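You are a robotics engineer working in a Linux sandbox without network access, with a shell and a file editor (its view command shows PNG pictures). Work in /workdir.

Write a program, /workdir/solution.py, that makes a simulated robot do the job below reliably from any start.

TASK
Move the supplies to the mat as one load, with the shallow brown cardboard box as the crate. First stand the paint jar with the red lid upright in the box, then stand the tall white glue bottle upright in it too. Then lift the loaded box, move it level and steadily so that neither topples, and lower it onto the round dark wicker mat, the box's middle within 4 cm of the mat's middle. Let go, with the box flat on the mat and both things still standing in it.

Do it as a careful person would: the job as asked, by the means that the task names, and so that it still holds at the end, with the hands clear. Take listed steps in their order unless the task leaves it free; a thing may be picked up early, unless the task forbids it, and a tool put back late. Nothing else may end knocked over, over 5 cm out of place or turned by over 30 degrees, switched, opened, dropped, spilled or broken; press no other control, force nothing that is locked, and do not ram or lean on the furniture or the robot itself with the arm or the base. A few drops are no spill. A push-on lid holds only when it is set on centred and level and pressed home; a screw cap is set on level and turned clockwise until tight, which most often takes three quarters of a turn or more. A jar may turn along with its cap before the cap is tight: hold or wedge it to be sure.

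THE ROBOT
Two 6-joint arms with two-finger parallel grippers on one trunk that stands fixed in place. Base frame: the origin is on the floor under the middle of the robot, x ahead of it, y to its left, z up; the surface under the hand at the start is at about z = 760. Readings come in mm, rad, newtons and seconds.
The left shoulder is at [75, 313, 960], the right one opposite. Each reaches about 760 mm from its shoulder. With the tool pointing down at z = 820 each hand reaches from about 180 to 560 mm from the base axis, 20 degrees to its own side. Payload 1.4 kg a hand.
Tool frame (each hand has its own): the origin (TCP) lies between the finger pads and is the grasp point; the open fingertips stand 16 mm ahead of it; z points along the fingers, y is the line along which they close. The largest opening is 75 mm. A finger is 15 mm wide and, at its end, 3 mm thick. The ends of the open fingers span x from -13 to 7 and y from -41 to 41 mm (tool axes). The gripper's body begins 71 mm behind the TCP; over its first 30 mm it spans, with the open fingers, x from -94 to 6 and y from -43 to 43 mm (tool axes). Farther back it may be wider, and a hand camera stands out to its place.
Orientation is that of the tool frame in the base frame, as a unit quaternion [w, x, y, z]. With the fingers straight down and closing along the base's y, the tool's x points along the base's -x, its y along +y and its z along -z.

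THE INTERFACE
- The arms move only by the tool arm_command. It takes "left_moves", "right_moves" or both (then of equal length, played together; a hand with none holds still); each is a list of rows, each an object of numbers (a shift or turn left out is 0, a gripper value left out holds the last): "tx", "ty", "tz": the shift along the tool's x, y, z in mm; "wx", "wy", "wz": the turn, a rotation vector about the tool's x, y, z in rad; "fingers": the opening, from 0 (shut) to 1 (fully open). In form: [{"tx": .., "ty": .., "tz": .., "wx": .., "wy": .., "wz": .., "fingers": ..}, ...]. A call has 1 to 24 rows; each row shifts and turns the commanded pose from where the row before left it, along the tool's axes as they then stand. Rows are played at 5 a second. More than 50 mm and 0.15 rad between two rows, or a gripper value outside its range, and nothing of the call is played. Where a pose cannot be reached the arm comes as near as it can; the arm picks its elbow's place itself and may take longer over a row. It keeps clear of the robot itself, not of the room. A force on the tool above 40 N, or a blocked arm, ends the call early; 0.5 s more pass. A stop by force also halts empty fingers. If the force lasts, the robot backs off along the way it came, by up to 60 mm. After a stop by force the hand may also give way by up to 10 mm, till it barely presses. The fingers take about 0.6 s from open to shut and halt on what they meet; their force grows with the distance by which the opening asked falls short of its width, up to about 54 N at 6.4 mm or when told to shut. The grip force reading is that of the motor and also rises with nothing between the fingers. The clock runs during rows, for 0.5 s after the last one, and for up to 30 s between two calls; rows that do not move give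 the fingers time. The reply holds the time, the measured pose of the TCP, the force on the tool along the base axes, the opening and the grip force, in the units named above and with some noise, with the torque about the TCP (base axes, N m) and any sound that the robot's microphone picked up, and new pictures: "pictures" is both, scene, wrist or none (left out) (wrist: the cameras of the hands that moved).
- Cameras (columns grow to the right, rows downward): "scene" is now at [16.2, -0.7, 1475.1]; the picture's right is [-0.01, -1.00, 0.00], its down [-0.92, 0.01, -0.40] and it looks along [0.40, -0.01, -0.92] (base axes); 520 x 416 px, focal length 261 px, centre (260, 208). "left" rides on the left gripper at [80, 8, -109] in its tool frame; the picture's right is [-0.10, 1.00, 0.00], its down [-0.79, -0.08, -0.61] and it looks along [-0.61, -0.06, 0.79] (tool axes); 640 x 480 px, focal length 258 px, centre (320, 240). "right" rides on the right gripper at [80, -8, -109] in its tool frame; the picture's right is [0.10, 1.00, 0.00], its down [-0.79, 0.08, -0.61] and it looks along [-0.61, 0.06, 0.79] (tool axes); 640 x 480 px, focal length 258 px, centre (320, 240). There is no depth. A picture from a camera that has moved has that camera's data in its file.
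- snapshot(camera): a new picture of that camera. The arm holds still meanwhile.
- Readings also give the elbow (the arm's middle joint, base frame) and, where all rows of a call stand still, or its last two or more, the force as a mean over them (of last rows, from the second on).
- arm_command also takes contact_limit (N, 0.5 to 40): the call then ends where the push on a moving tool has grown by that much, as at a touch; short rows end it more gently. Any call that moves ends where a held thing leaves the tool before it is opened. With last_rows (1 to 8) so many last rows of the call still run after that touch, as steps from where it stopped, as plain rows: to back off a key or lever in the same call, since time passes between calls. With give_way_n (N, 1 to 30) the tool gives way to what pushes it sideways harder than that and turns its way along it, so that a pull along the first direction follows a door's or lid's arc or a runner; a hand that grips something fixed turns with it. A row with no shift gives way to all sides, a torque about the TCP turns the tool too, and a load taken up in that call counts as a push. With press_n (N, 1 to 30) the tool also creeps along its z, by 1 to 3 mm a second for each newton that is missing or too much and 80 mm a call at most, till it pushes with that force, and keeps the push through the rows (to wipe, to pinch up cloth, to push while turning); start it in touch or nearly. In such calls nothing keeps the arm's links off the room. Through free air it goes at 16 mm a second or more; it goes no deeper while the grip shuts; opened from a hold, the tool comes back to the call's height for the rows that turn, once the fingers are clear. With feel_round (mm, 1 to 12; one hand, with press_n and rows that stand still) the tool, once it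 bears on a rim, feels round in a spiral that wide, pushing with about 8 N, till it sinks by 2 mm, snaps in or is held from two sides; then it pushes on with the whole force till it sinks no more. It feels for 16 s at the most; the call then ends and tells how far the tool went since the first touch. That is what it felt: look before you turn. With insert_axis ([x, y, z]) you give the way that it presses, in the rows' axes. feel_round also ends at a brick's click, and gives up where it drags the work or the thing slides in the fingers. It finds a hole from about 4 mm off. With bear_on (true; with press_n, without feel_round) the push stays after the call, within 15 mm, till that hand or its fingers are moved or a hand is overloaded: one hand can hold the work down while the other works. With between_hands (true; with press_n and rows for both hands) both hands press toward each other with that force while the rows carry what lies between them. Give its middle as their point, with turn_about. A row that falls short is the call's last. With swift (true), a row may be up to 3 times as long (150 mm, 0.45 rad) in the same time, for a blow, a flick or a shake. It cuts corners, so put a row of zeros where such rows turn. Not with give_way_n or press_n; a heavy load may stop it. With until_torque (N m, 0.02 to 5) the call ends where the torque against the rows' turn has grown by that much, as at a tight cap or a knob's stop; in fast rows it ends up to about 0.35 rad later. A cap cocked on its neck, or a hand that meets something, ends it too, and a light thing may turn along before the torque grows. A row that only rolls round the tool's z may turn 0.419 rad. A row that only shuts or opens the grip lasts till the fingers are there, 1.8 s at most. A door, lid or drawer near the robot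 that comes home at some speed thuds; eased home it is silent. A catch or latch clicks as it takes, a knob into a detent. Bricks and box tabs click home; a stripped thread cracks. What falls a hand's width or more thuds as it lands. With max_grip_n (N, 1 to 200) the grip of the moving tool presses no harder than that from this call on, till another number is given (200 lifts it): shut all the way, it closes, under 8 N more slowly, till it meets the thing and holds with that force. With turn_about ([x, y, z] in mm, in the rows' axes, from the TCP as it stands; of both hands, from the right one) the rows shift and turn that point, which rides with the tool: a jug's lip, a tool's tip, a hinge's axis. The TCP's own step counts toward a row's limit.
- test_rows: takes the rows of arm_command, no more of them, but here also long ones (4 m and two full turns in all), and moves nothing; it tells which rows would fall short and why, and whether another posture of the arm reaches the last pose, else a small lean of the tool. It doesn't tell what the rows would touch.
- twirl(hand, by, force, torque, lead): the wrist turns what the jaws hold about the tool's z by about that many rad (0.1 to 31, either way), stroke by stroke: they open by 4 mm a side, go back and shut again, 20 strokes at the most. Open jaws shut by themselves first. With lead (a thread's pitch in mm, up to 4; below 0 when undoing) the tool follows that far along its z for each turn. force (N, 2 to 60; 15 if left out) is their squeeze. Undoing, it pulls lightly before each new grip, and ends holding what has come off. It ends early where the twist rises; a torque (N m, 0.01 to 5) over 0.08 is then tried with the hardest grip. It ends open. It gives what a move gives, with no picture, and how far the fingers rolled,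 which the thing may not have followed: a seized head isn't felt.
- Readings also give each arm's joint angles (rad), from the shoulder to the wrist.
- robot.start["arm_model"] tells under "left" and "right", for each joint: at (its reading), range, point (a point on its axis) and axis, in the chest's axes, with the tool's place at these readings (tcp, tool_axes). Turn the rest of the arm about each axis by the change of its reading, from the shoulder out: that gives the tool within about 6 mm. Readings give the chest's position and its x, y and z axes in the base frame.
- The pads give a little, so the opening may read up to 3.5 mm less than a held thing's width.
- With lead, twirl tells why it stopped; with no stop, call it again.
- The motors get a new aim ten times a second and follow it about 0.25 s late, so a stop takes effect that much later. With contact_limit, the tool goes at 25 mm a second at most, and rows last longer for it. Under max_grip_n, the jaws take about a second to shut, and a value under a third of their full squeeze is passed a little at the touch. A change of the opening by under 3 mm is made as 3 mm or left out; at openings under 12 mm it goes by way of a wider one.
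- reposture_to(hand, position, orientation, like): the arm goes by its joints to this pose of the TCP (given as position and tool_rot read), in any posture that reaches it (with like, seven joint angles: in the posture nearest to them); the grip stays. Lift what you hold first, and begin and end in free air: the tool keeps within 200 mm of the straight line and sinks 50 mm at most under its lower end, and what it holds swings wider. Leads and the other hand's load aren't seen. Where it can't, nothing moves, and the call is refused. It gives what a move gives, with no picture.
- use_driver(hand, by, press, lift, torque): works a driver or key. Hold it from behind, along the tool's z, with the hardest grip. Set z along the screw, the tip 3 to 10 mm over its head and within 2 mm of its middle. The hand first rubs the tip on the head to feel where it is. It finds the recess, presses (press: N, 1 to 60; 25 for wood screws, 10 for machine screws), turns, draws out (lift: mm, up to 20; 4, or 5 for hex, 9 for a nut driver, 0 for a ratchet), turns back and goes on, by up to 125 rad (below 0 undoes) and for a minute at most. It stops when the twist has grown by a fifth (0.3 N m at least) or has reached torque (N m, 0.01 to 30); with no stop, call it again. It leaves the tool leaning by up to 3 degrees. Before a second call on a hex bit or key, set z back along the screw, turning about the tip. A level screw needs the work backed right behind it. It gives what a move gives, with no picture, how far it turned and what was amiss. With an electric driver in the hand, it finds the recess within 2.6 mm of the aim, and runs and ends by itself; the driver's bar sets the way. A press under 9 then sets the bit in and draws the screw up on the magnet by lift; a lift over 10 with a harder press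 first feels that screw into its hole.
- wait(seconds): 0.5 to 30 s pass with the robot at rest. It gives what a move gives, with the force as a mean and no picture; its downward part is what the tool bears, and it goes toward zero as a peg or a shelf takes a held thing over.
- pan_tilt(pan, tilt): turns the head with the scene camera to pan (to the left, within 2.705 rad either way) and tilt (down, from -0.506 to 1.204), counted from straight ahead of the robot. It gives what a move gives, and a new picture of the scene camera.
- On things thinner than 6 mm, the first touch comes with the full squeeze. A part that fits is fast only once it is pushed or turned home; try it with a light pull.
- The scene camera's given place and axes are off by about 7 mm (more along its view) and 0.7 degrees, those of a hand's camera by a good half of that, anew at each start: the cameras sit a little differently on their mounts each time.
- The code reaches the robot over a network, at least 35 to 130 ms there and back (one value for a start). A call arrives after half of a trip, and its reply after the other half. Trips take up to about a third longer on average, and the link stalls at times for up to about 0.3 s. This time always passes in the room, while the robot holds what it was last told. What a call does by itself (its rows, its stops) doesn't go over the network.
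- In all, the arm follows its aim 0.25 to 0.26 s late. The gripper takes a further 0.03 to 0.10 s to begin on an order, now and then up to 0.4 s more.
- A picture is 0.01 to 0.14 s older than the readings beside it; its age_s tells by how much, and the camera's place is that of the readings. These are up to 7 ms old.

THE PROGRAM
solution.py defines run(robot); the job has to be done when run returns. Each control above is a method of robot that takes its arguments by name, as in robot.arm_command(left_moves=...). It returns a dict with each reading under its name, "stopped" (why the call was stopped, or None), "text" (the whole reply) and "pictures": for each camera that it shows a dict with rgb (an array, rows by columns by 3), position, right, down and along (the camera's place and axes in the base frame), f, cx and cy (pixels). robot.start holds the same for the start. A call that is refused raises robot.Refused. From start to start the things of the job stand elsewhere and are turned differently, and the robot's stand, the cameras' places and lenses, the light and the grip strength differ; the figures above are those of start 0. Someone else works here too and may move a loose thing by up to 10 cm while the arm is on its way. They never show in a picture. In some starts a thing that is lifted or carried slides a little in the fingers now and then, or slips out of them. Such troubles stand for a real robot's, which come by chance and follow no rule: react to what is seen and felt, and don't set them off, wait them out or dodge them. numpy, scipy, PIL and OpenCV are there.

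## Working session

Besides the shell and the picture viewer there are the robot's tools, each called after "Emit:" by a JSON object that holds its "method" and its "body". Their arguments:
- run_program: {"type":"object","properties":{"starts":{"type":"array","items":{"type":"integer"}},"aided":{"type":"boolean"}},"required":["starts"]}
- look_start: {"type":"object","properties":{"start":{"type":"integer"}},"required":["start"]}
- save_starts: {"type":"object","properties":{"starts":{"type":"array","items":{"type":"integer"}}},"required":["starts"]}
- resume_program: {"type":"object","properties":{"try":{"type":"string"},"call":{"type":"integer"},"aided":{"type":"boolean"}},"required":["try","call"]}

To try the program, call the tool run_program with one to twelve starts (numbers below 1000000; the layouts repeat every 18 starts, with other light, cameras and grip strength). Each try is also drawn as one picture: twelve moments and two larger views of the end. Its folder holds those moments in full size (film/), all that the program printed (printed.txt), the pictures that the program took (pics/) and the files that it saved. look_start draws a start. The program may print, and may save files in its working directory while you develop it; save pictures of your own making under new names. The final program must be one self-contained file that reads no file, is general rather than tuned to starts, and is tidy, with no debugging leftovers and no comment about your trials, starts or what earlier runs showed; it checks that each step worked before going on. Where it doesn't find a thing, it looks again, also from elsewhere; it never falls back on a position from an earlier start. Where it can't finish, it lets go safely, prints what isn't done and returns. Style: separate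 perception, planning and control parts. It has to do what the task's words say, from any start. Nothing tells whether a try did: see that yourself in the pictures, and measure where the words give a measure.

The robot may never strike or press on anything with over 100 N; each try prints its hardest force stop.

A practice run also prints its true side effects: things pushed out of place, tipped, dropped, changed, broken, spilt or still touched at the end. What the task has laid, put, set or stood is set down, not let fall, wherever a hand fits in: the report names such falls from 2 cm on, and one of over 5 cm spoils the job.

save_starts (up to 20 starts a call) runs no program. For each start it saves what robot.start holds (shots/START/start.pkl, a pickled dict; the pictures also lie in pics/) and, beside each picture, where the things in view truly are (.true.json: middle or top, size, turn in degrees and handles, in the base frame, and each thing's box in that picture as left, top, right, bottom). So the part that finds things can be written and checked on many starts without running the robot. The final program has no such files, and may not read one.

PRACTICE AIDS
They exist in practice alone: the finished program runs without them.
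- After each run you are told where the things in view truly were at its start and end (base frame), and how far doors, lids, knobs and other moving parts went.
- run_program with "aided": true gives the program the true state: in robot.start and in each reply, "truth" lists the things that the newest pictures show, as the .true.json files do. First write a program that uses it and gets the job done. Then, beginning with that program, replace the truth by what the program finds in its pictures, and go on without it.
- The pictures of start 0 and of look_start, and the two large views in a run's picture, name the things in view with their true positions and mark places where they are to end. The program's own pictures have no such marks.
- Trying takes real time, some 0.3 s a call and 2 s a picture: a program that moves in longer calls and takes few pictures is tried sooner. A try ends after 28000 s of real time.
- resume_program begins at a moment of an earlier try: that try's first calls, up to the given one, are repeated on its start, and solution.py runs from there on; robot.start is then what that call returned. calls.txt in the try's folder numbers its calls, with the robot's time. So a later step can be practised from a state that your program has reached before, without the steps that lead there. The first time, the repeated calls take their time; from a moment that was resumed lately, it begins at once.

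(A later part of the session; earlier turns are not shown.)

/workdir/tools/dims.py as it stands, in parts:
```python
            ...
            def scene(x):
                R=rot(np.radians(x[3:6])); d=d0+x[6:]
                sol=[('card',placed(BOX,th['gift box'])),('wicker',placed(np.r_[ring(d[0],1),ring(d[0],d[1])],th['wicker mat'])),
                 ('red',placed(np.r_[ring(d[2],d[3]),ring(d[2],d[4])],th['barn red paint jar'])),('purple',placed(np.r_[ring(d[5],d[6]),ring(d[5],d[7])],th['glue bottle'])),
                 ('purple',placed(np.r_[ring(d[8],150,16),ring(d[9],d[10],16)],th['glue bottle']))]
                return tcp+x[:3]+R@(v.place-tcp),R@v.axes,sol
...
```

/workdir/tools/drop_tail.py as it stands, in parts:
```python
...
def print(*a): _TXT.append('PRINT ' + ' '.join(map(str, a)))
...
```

View /workdir/runs/040_start3008/film.png

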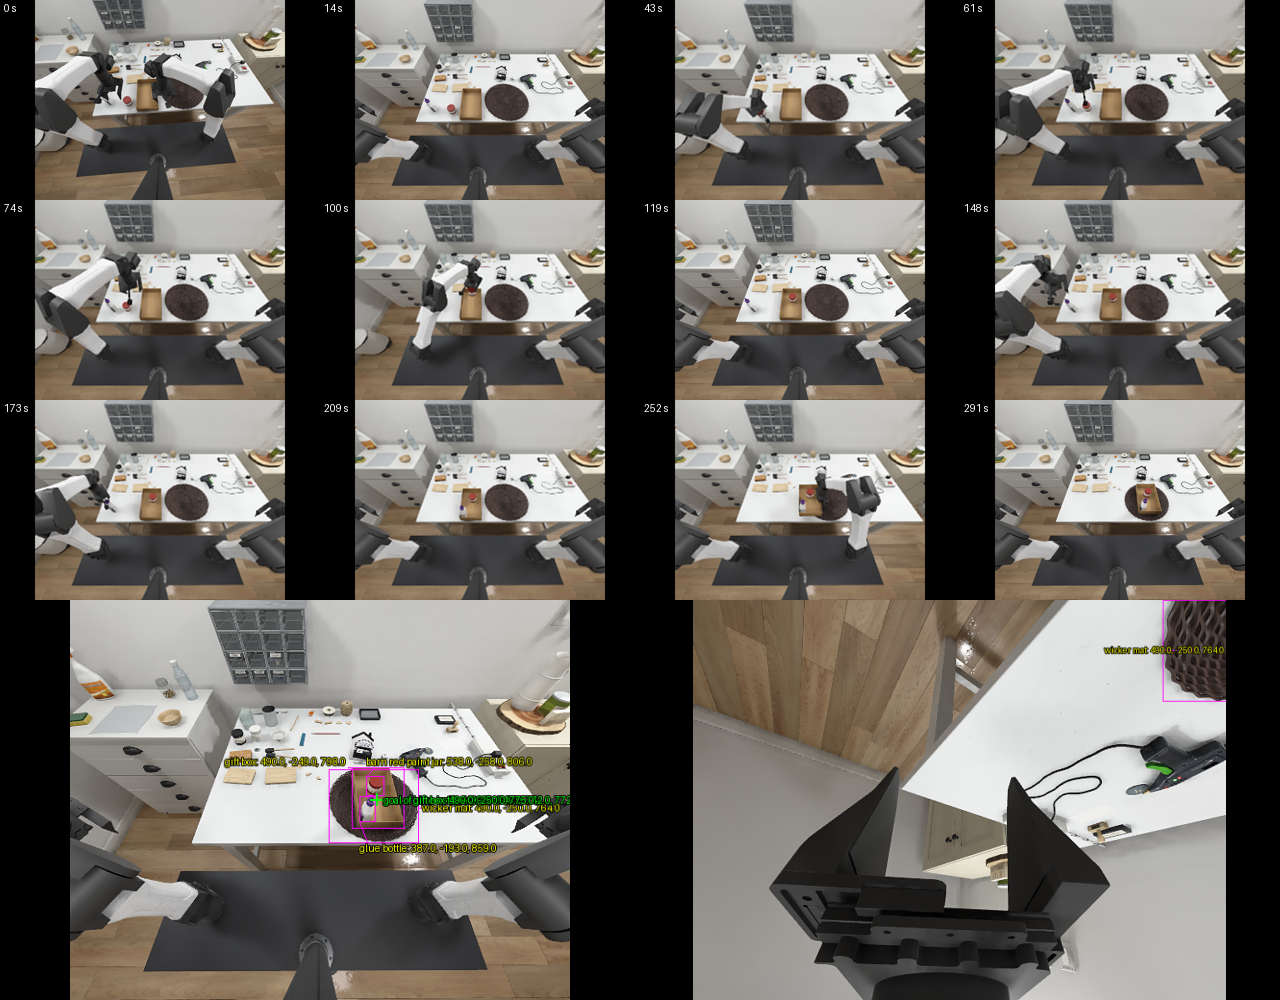

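View /workdir/runs/040_start3007/film.png

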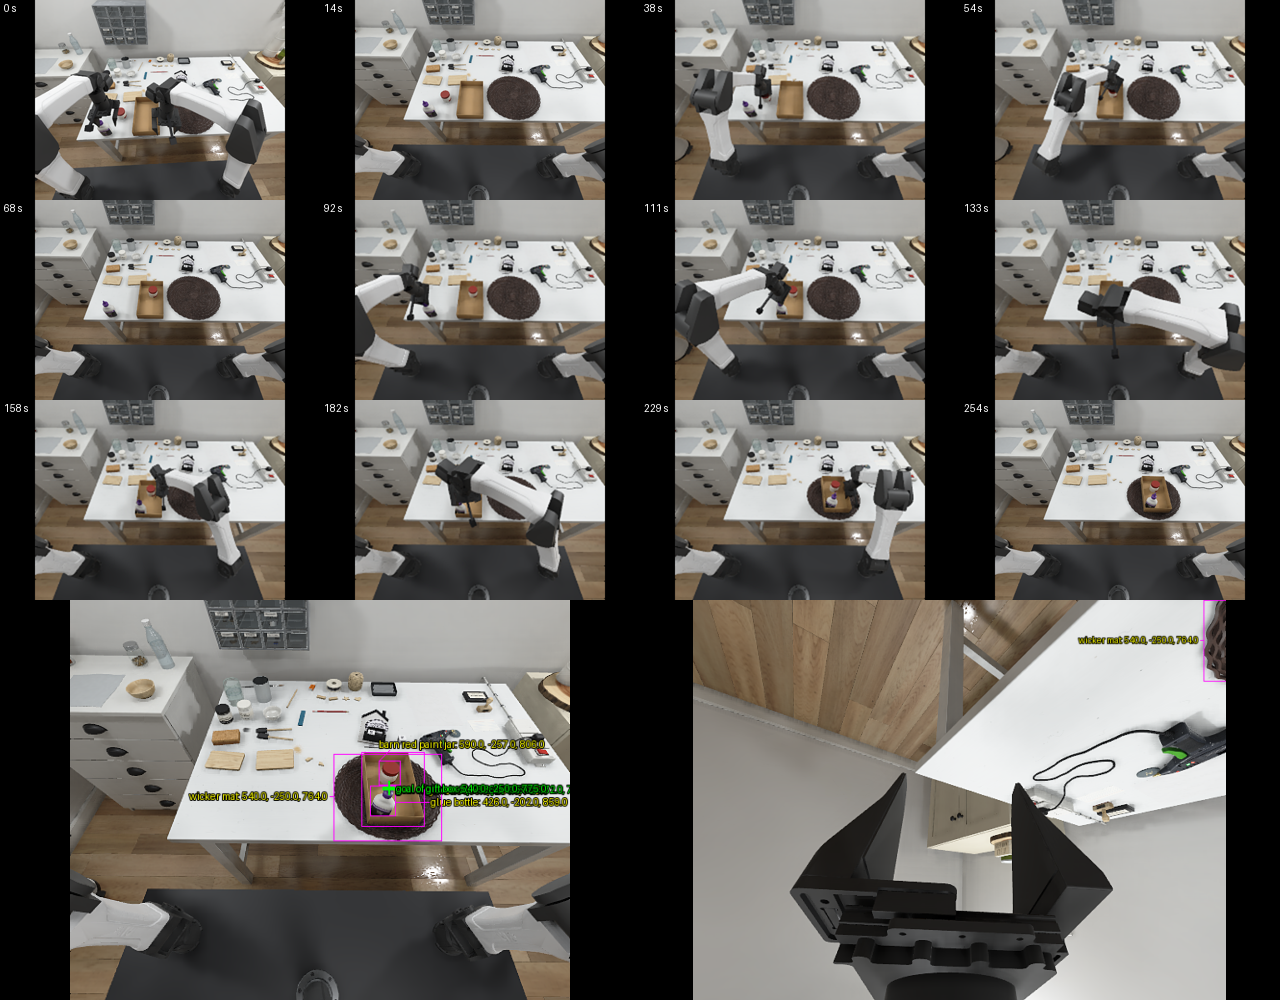

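Emit:
{"method": "run_program", "body": {"starts": [3012,3013,3014,3015,3016,3017,3018,3019,3020,3021,3022,3023]}}

```text
start 3012: the program ran to its end; ended at 193 s after 103 calls; force stops 0; side effects: none; picture: runs/041_start3012/film.png
truly, at the start (base frame, mm): barn red paint jar middle [412.0, 222.0, 794.0], turned 65.0 degrees; gift box top [440.0, 10.0, 764.0], turned 0.0 degrees; glue bottle middle [506.0, 174.0, 847.0], turned 40.0 degrees; gift box middle [440.0, 10.0, 790.0], turned 0.0 degrees; wicker mat middle [490.0, -300.0, 764.0], turned -90.0 degrees; blank plaque middle [635.0, 130.0, 766.0], turned -86.0 degrees; rough plaque middle [630.0, 330.0, 766.0], turned -95.0 degrees; wood offcut middle [645.0, -7.0, 764.0], turned -50.0 degrees
truly, at the end (base frame, mm): barn red paint jar middle [533.0, -310.0, 806.0], turned 40.0 degrees; gift box top [482.0, -300.0, 772.0], turned 0.0 degrees; glue bottle middle [378.0, -244.0, 859.0], turned 13.0 degrees; gift box middle [482.0, -300.0, 798.0], turned 0.0 degrees; wicker mat middle [490.0, -300.0, 764.0], turned -90.0 degrees
truly, parts that move: loaded glue stick slides from 0 (shut) to 126 (open) mm: 0 at the start, 0 to 0 on the way, 0 at the end; glue gun trigger turns from 0 (shut) to 17 (open) degrees: -0 at the start, -0 to -0 on the way, -0 at the end
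Done: the box is on the mat, and the jar and the bottle stand in it.

start 3013: the program ran to its end; ended at 205 s after 105 calls; force stops 0; side effects: none; picture: runs/041_start3013/film.png
truly, at the start (base frame, mm): barn red paint jar middle [536.0, 254.0, 794.0], turned -39.0 degrees; gift box top [490.0, 60.0, 764.0], turned 0.0 degrees; glue bottle middle [498.0, 359.0, 847.0], turned 20.0 degrees; gift box middle [490.0, 60.0, 790.0], turned 0.0 degrees; wicker mat middle [540.0, -250.0, 764.0], turned -90.0 degrees
truly, at the end (base frame, mm): barn red paint jar middle [580.0, -263.0, 806.0], turned -92.0 degrees; gift box top [529.0, -253.0, 772.0], turned -1.0 degrees; glue bottle middle [426.0, -197.0, 859.0], turned -23.0 degrees; gift box middle [529.0, -253.0, 798.0], turned -1.0 degrees; wicker mat middle [540.0, -250.0, 764.0], turned -90.0 degrees
truly, parts that move: loaded glue stick slides from 0 (shut) to 126 (open) mm: 0 at the start, 0 to 0 on the way, 0 at the end; glue gun trigger turns from 0 (shut) to 17 (open) degrees: -0 at the start, -0 to -0 on the way, -0 at the end
Done: the box is on the mat, and the jar and the bottle stand in it.

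start 3014: the program ran to its end; ended at 254 s after 140 calls; force stops 0; side effects: none; picture: runs/041_start3014/film.png
truly, at the start (base frame, mm): barn red paint jar middle [412.0, 253.0, 794.0], turned -79.0 degrees; gift box top [440.0, 110.0, 764.0], turned 0.0 degrees; glue bottle middle [490.0, 408.0, 847.0], turned 35.0 degrees; gift box middle [440.0, 110.0, 790.0], turned 0.0 degrees; wicker mat middle [490.0, -200.0, 764.0], turned -90.0 degrees; blank plaque middle [635.0, 230.0, 766.0], turned -86.0 degrees; rough plaque middle [630.0, 430.0, 766.0], turned -95.0 degrees
truly, at the end (base frame, mm): barn red paint jar middle [536.0, -209.0, 806.0], turned -51.0 degrees; gift box top [486.0, -200.0, 772.0], turned 0.0 degrees; glue bottle middle [380.0, -146.0, 859.0], turned -29.0 degrees; gift box middle [486.0, -200.0, 798.0], turned 0.0 degrees; wicker mat middle [490.0, -200.0, 764.0], turned -90.0 degrees
truly, parts that move: loaded glue stick slides from 0 (shut) to 126 (open) mm: 0 at the start, 0 to 0 on the way, 0 at the end; glue gun trigger turns from 0 (shut) to 17 (open) degrees: -0 at the start, -0 to -0 on the way, -0 at the end
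Setback: the bottle has slid in the fingers
Done: the box is on the mat, and the jar and the bottle stand in it.

start 3015: the program ran to its end; ended at 199 s after 101 calls; force stops 0; side effects: none; picture: runs/041_start3015/film.png
truly, at the start (base frame, mm): barn red paint jar middle [339.0, 250.0, 794.0], turned 101.0 degrees; gift box top [420.0, 105.0, 764.0], turned 177.0 degrees; glue bottle middle [497.0, 376.0, 847.0], turned -33.0 degrees; gift box middle [420.0, 105.0, 790.0], turned 177.0 degrees; wicker mat middle [490.0, -200.0, 764.0], turned -90.0 degrees; blank plaque middle [635.0, 230.0, 766.0], turned -86.0 degrees; wood offcut middle [645.0, 93.0, 764.0], turned -50.0 degrees; rough plaque middle [630.0, 430.0, 766.0], turned -95.0 degrees
truly, at the end (base frame, mm): barn red paint jar middle [541.0, -211.0, 806.0], turned 143.0 degrees; gift box top [488.0, -199.0, 772.0], turned 176.0 degrees; glue bottle middle [378.0, -142.0, 859.0], turned -78.0 degrees; gift box middle [488.0, -199.0, 798.0], turned 176.0 degrees; wicker mat middle [490.0, -200.0, 764.0], turned -90.0 degrees
truly, parts that move: loaded glue stick slides from 0 (shut) to 126 (open) mm: 0 at the start, 0 to 0 on the way, 0 at the end; glue gun trigger turns from 0 (shut) to 17 (open) degrees: -0 at the start, -0 to -0 on the way, -0 at the end
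Done: the box is on the mat, and the jar and the bottle stand in it.

start 3016: the program ran to its end; ended at 208 s after 108 calls; force stops 0; side effects: none; picture: runs/041_start3016/film.png
truly, at the start (base frame, mm): barn red paint jar middle [373.0, 259.0, 794.0], turned 44.0 degrees; gift box top [440.0, 110.0, 764.0], turned 0.0 degrees; glue bottle middle [325.0, 395.0, 847.0], turned -170.0 degrees; gift box middle [440.0, 110.0, 790.0], turned 0.0 degrees; wicker mat middle [490.0, -200.0, 764.0], turned -90.0 degrees; blank plaque middle [635.0, 230.0, 766.0], turned -86.0 degrees; rough plaque middle [630.0, 430.0, 766.0], turned -95.0 degrees
truly, at the end (base frame, mm): barn red paint jar middle [532.0, -213.0, 806.0], turned 20.0 degrees; gift box top [485.0, -203.0, 772.0], turned 0.0 degrees; glue bottle middle [380.0, -150.0, 859.0], turned 139.0 degrees; gift box middle [485.0, -203.0, 798.0], turned 0.0 degrees; wicker mat middle [490.0, -200.0, 764.0], turned -90.0 degrees
truly, parts that move: loaded glue stick slides from 0 (shut) to 126 (open) mm: 0 at the start, 0 to 0 on the way, 0 at the end; glue gun trigger turns from 0 (shut) to 17 (open) degrees: -0 at the start, -0 to -0 on the way, -0 at the end
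Done: the box is on the mat, and the jar and the bottle stand in it.

start 3017: the program ran to its end; ended at 276 s after 151 calls; force stops 0; side effects: none; picture: runs/041_start3017/film.png
truly, at the start (base frame, mm): barn red paint jar middle [417.0, 308.0, 794.0], turned -33.0 degrees; gift box top [353.0, 133.0, 764.0], turned -1.0 degrees; glue bottle middle [320.0, 439.0, 847.0], turned -171.0 degrees; gift box middle [353.0, 133.0, 790.0], turned -1.0 degrees; wicker mat middle [440.0, -200.0, 764.0], turned -90.0 degrees; wood offcut middle [569.0, 42.0, 764.0], turned -105.0 degrees; wood offcut middle [595.0, 93.0, 764.0], turned -50.0 degrees; blank plaque middle [585.0, 230.0, 766.0], turned -86.0 degrees
truly, at the end (base frame, mm): barn red paint jar middle [481.0, -207.0, 806.0], turned -62.0 degrees; gift box top [432.0, -198.0, 772.0], turned -1.0 degrees; glue bottle middle [328.0, -140.0, 859.0], turned 151.0 degrees; gift box middle [432.0, -198.0, 798.0], turned -1.0 degrees; wicker mat middle [440.0, -200.0, 764.0], turned -90.0 degrees
truly, parts that move: loaded glue stick slides from 0 (shut) to 126 (open) mm: 0 at the start, 0 to 0 on the way, 0 at the end; glue gun trigger turns from 0 (shut) to 17 (open) degrees: -0 at the start, -0 to -0 on the way, -0 at the end
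Setback: stopped in row 6 (left hand): the held thing left the tool
Setback: the bottle has slid in the fingers
Done: the box is on the mat, and the jar and the bottle stand in it.

start 3018: the program ran to its end; ended at 201 s after 104 calls; force stops 0; side effects: none; picture: runs/041_start3018/film.png
truly, at the start (base frame, mm): barn red paint jar middle [412.0, 358.0, 794.0], turned -51.0 degrees; gift box top [490.0, 110.0, 764.0], turned 0.0 degrees; glue bottle middle [463.0, 456.0, 847.0], turned -144.0 degrees; gift box middle [490.0, 110.0, 790.0], turned 0.0 degrees; wicker mat middle [540.0, -200.0, 764.0], turned -90.0 degrees; blank plaque middle [685.0, 230.0, 766.0], turned -86.0 degrees; rough plaque middle [680.0, 430.0, 766.0], turned -95.0 degrees
truly, at the end (base frame, mm): barn red paint jar middle [594.0, -210.0, 806.0], turned -86.0 degrees; gift box top [540.0, -199.0, 772.0], turned 0.0 degrees; glue bottle middle [437.0, -143.0, 859.0], turned 165.0 degrees; gift box middle [540.0, -199.0, 798.0], turned 0.0 degrees; wicker mat middle [540.0, -200.0, 764.0], turned -90.0 degrees
truly, parts that move: loaded glue stick slides from 0 (shut) to 126 (open) mm: 0 at the start, 0 to 0 on the way, 0 at the end; glue gun trigger turns from 0 (shut) to 17 (open) degrees: -0 at the start, -0 to -0 on the way, -0 at the end
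Done: the box is on the mat, and the jar and the bottle stand in it.

start 3019: the program ran to its end; ended at 208 s after 110 calls; force stops 0; side effects: none; picture: runs/041_start3019/film.png
truly, at the start (base frame, mm): barn red paint jar middle [490.0, 163.0, 794.0], turned 89.0 degrees; gift box top [490.0, 10.0, 764.0], turned 0.0 degrees; glue bottle middle [542.0, 294.0, 847.0], turned 94.0 degrees; gift box middle [490.0, 10.0, 790.0], turned 0.0 degrees; wicker mat middle [540.0, -300.0, 764.0], turned -90.0 degrees
truly, at the end (base frame, mm): barn red paint jar middle [591.0, -312.0, 806.0], turned 68.0 degrees; gift box top [537.0, -300.0, 772.0], turned 0.0 degrees; glue bottle middle [426.0, -249.0, 859.0], turned 62.0 degrees; gift box middle [537.0, -300.0, 798.0], turned 0.0 degrees; wicker mat middle [540.0, -300.0, 764.0], turned -90.0 degrees
truly, parts that move: loaded glue stick slides from 0 (shut) to 126 (open) mm: 0 at the start, 0 to 0 on the way, 0 at the end; glue gun trigger turns from 0 (shut) to 17 (open) degrees: -0 at the start, -0 to -0 on the way, -0 at the end
Done: the box is on the mat, and the jar and the bottle stand in it.

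start 3020: the program ran to its end; ended at 235 s after 122 calls; force stops 0; side effects: none; picture: runs/041_start3020/film.png
truly, at the start (base frame, mm): barn red paint jar middle [418.0, 223.0, 794.0], turned 30.0 degrees; gift box top [440.0, 60.0, 764.0], turned 0.0 degrees; glue bottle middle [482.0, 415.0, 847.0], turned 116.0 degrees; gift box middle [440.0, 60.0, 790.0], turned 0.0 degrees; wicker mat middle [490.0, -250.0, 764.0], turned -90.0 degrees; blank plaque middle [635.0, 180.0, 766.0], turned -86.0 degrees; rough plaque middle [630.0, 380.0, 766.0], turned -95.0 degrees
truly, at the end (base frame, mm): barn red paint jar middle [533.0, -264.0, 806.0], turned -6.0 degrees; gift box top [486.0, -254.0, 772.0], turned -2.0 degrees; glue bottle middle [376.0, -201.0, 859.0], turned 62.0 degrees; gift box middle [486.0, -254.0, 798.0], turned -2.0 degrees; wicker mat middle [490.0, -250.0, 764.0], turned -90.0 degrees
truly, parts that move: loaded glue stick slides from 0 (shut) to 126 (open) mm: 0 at the start, 0 to 0 on the way, 0 at the end; glue gun trigger turns from 0 (shut) to 17 (open) degrees: -0 at the start, -0 to -0 on the way, -0 at the end
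Setback: stopped in row 5 (left hand): the held thing left the tool
Done: the box is on the mat, and the jar and the bottle stand in it.

start 3021: the program ran to its end; ended at 206 s after 105 calls; force stops 0; side effects: none; picture: runs/041_start3021/film.png
truly, at the start (base frame, mm): barn red paint jar middle [299.0, 176.0, 794.0], turned 99.0 degrees; gift box top [390.0, 10.0, 764.0], turned 0.0 degrees; glue bottle middle [415.0, 244.0, 847.0], turned -57.0 degrees; gift box middle [390.0, 10.0, 790.0], turned 0.0 degrees; wicker mat middle [440.0, -300.0, 764.0], turned -90.0 degrees; wood offcut middle [595.0, -7.0, 764.0], turned -50.0 degrees; blank plaque middle [585.0, 130.0, 766.0], turned -86.0 degrees; rough plaque middle [580.0, 330.0, 766.0], turned -95.0 degrees; month bar middle [669.0, -268.0, 765.0], turned 87.0 degrees
truly, at the end (base frame, mm): barn red paint jar middle [483.0, -311.0, 806.0], turned 102.0 degrees; gift box top [434.0, -302.0, 772.0], turned -2.0 degrees; glue bottle middle [326.0, -249.0, 859.0], turned -94.0 degrees; gift box middle [434.0, -302.0, 798.0], turned -2.0 degrees; wicker mat middle [440.0, -300.0, 764.0], turned -90.0 degrees
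truly, parts that move: loaded glue stick slides from 0 (shut) to 126 (open) mm: 0 at the start, 0 to 0 on the way, 0 at the end; glue gun trigger turns from 0 (shut) to 17 (open) degrees: -0 at the start, -0 to -0 on the way, -0 at the end
Done: the box is on the mat, and the jar and the bottle stand in it.

start 3022: the program ran to its end; ended at 202 s after 103 calls; force stops 0; side effects: none; picture: runs/041_start3022/film.png
truly, at the start (base frame, mm): barn red paint jar middle [474.0, 282.0, 794.0], turned -81.0 degrees; gift box top [440.0, 110.0, 764.0], turned 0.0 degrees; glue bottle middle [424.0, 379.0, 847.0], turned 66.0 degrees; gift box middle [440.0, 110.0, 790.0], turned 0.0 degrees; wicker mat middle [490.0, -200.0, 764.0], turned -90.0 degrees; blank plaque middle [635.0, 230.0, 766.0], turned -86.0 degrees; rough plaque middle [630.0, 430.0, 766.0], turned -95.0 degrees
truly, at the end (base frame, mm): barn red paint jar middle [530.0, -210.0, 806.0], turned -150.0 degrees; gift box top [481.0, -201.0, 772.0], turned -1.0 degrees; glue bottle middle [378.0, -145.0, 859.0], turned 24.0 degrees; gift box middle [481.0, -201.0, 798.0], turned -1.0 degrees; wicker mat middle [490.0, -200.0, 764.0], turned -90.0 degrees
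truly, parts that move: loaded glue stick slides from 0 (shut) to 126 (open) mm: 0 at the start, 0 to 0 on the way, 0 at the end; glue gun trigger turns from 0 (shut) to 17 (open) degrees: -0 at the start, -0 to -0 on the way, -0 at the end
Done: the box is on the mat, and the jar and the bottle stand in it.

start 3023: the program ran to its end; ended at 197 s after 101 calls; force stops 0; side effects: none; picture: runs/041_start3023/film.png
truly, at the start (base frame, mm): barn red paint jar middle [476.0, 242.0, 794.0], turned -177.0 degrees; gift box top [440.0, 60.0, 764.0], turned 0.0 degrees; glue bottle middle [392.0, 380.0, 847.0], turned -41.0 degrees; gift box middle [440.0, 60.0, 790.0], turned 0.0 degrees; wicker mat middle [490.0, -250.0, 764.0], turned -90.0 degrees
truly, at the end (base frame, mm): barn red paint jar middle [539.0, -256.0, 806.0], turned 159.0 degrees; gift box top [488.0, -248.0, 772.0], turned -1.0 degrees; glue bottle middle [374.0, -197.0, 859.0], turned -92.0 degrees; gift box middle [488.0, -248.0, 798.0], turned -1.0 degrees; wicker mat middle [490.0, -250.0, 764.0], turned -90.0 degrees
truly, parts that move: loaded glue stick slides from 0 (shut) to 126 (open) mm: 0 at the start, 0 to 0 on the way, 0 at the end; glue gun trigger turns from 0 (shut) to 17 (open) degrees: -0 at the start, -0 to -0 on the way, -0 at the end
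Done: the box is on the mat, and the jar and the bottle stand in it.
```

```bash
cd /workdir && python - <<'EOF'
import glob,os
from PIL import Image, ImageDraw
runs=['040_start3005','040_start3007','040_start3008','040_start3011','041_start3014','041_start3017','041_start3020']
W,H=215,140
out=Image.new('RGB',(W*6,H*len(runs)))
for r,d in enumerate(runs):
    fs=sorted(f for f in glob.glob(f'runs/{d}/pics/*scene.png'))
    print(d,[os.path.basename(f)[:3] for f in fs])
    for c,f in enumerate(fs[-6:]):
        im=Image.open(f).convert('RGB').crop((110,140,410,290)).resize((W,H),Image.LANCZOS)
        ImageDraw.Draw(im).text((2,2),d[-4:]+' '+os.path.basename(f)[:3],fill=(255,0,0)); out.paste(im,(c*W,r*H))
out.save('view/slips.png')
import numpy as np
off=[(-2,0),(-4,2),(-9,-1),(-5,-2),(-5,-3),(0,-1),(-3,-1),(-4,-1),(0,1),(-1,2),(-9,-1),(-7,1),(-8,0),(-11,-3),(-4,0),(-2,1),(-5,-3),(-8,2),(0,1),(-3,0),(-4,-4),(-6,-2),(-9,-1),(-2,2)]
print(len(off),np.linalg.norm(off,axis=1).max())
EOF
cmp solution.py view/solution_v19.py && echo "solution.py is the tested build"
```

```text
040_start3005 ['000', '007', '043', '070', '099', '137', '178']
040_start3007 ['000', '007', '048', '090', '120', '165']
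040_start3008 ['000', '007', '044', '079', '102', '136', '178']
040_start3011 ['000', '007', '044', '081', '117', '157']
041_start3014 ['000', '007', '043', '090', '124', '165']
041_start3017 ['000', '007', '043', '067', '103', '137', '178']
041_start3020 ['000', '006', '033', '069', '107', '146']
24 11.40175425099138
solution.py is the tested build
```

View /workdir/view/slips.png

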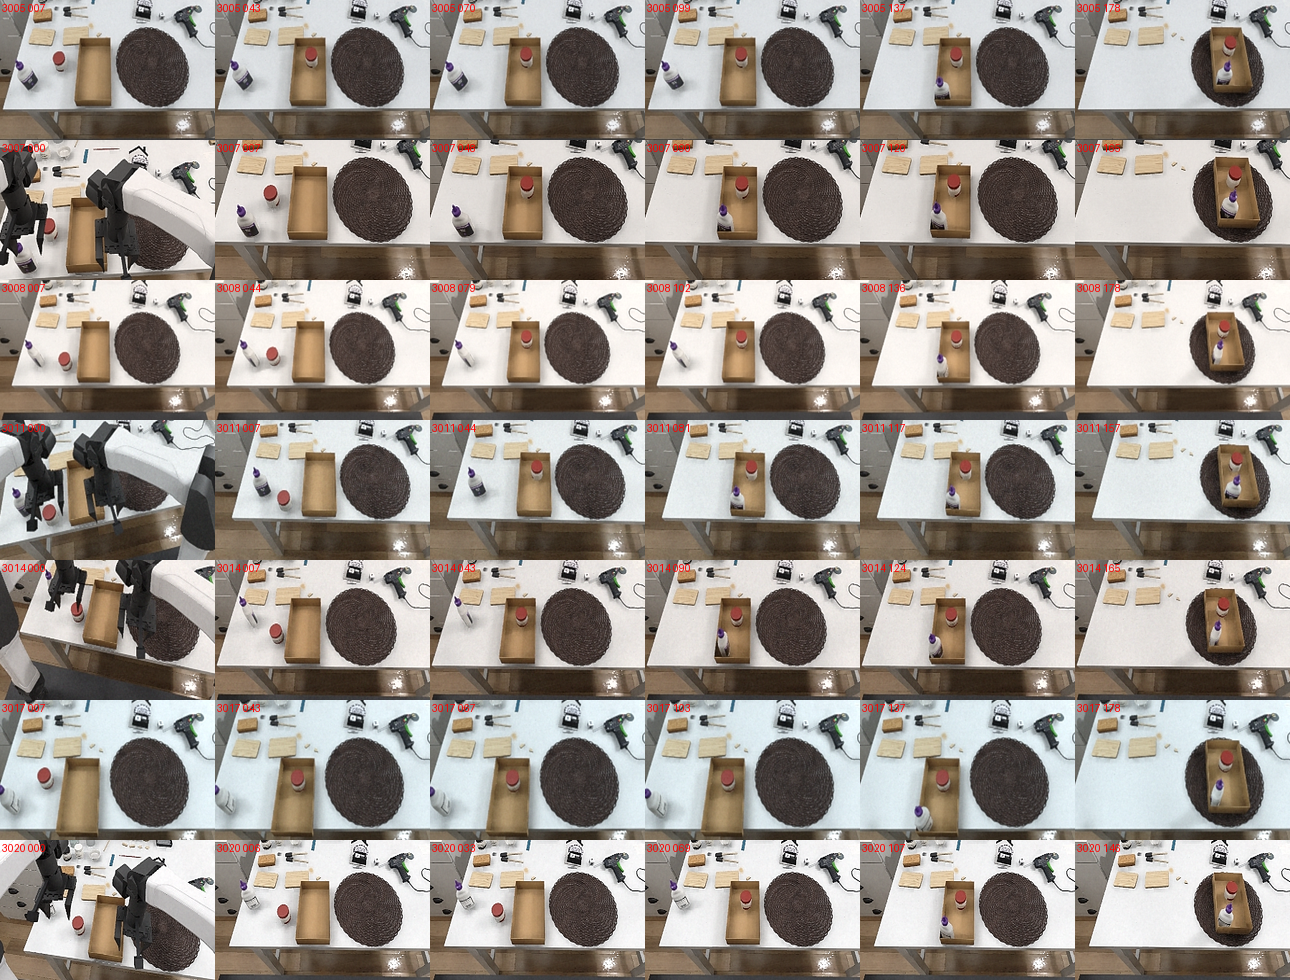

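```bash
cd /workdir && python - <<'EOF'
from PIL import Image, ImageDraw
fs=['040_start3005/pics/070','040_start3005/pics/099','040_start3008/pics/079','040_start3008/pics/102']
out=Image.new('RGB',(1280,960))
for i,f in enumerate(fs):
    im=Image.open(f'runs/{f}_scene.png').convert('RGB').crop((40,110,320,320)).resize((640,480),Image.LANCZOS)
    ImageDraw.Draw(im).text((4,4),f,fill=(255,0,0)); out.paste(im,(i%2*640,i//2*480))
out.save('view/slips2.png')
EOF
```

```text
(no output)
```

View /workdir/view/slips2.png

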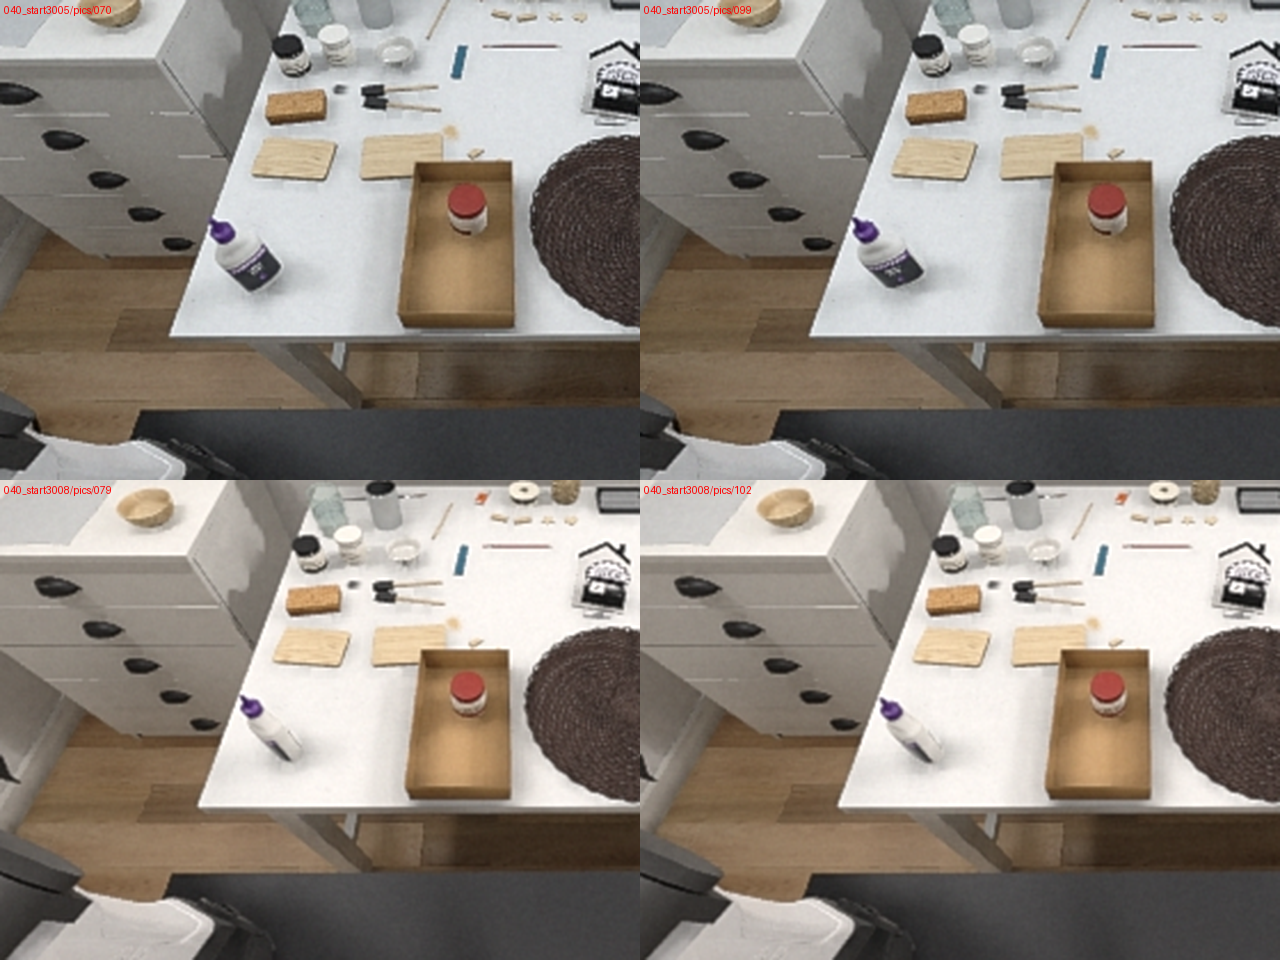

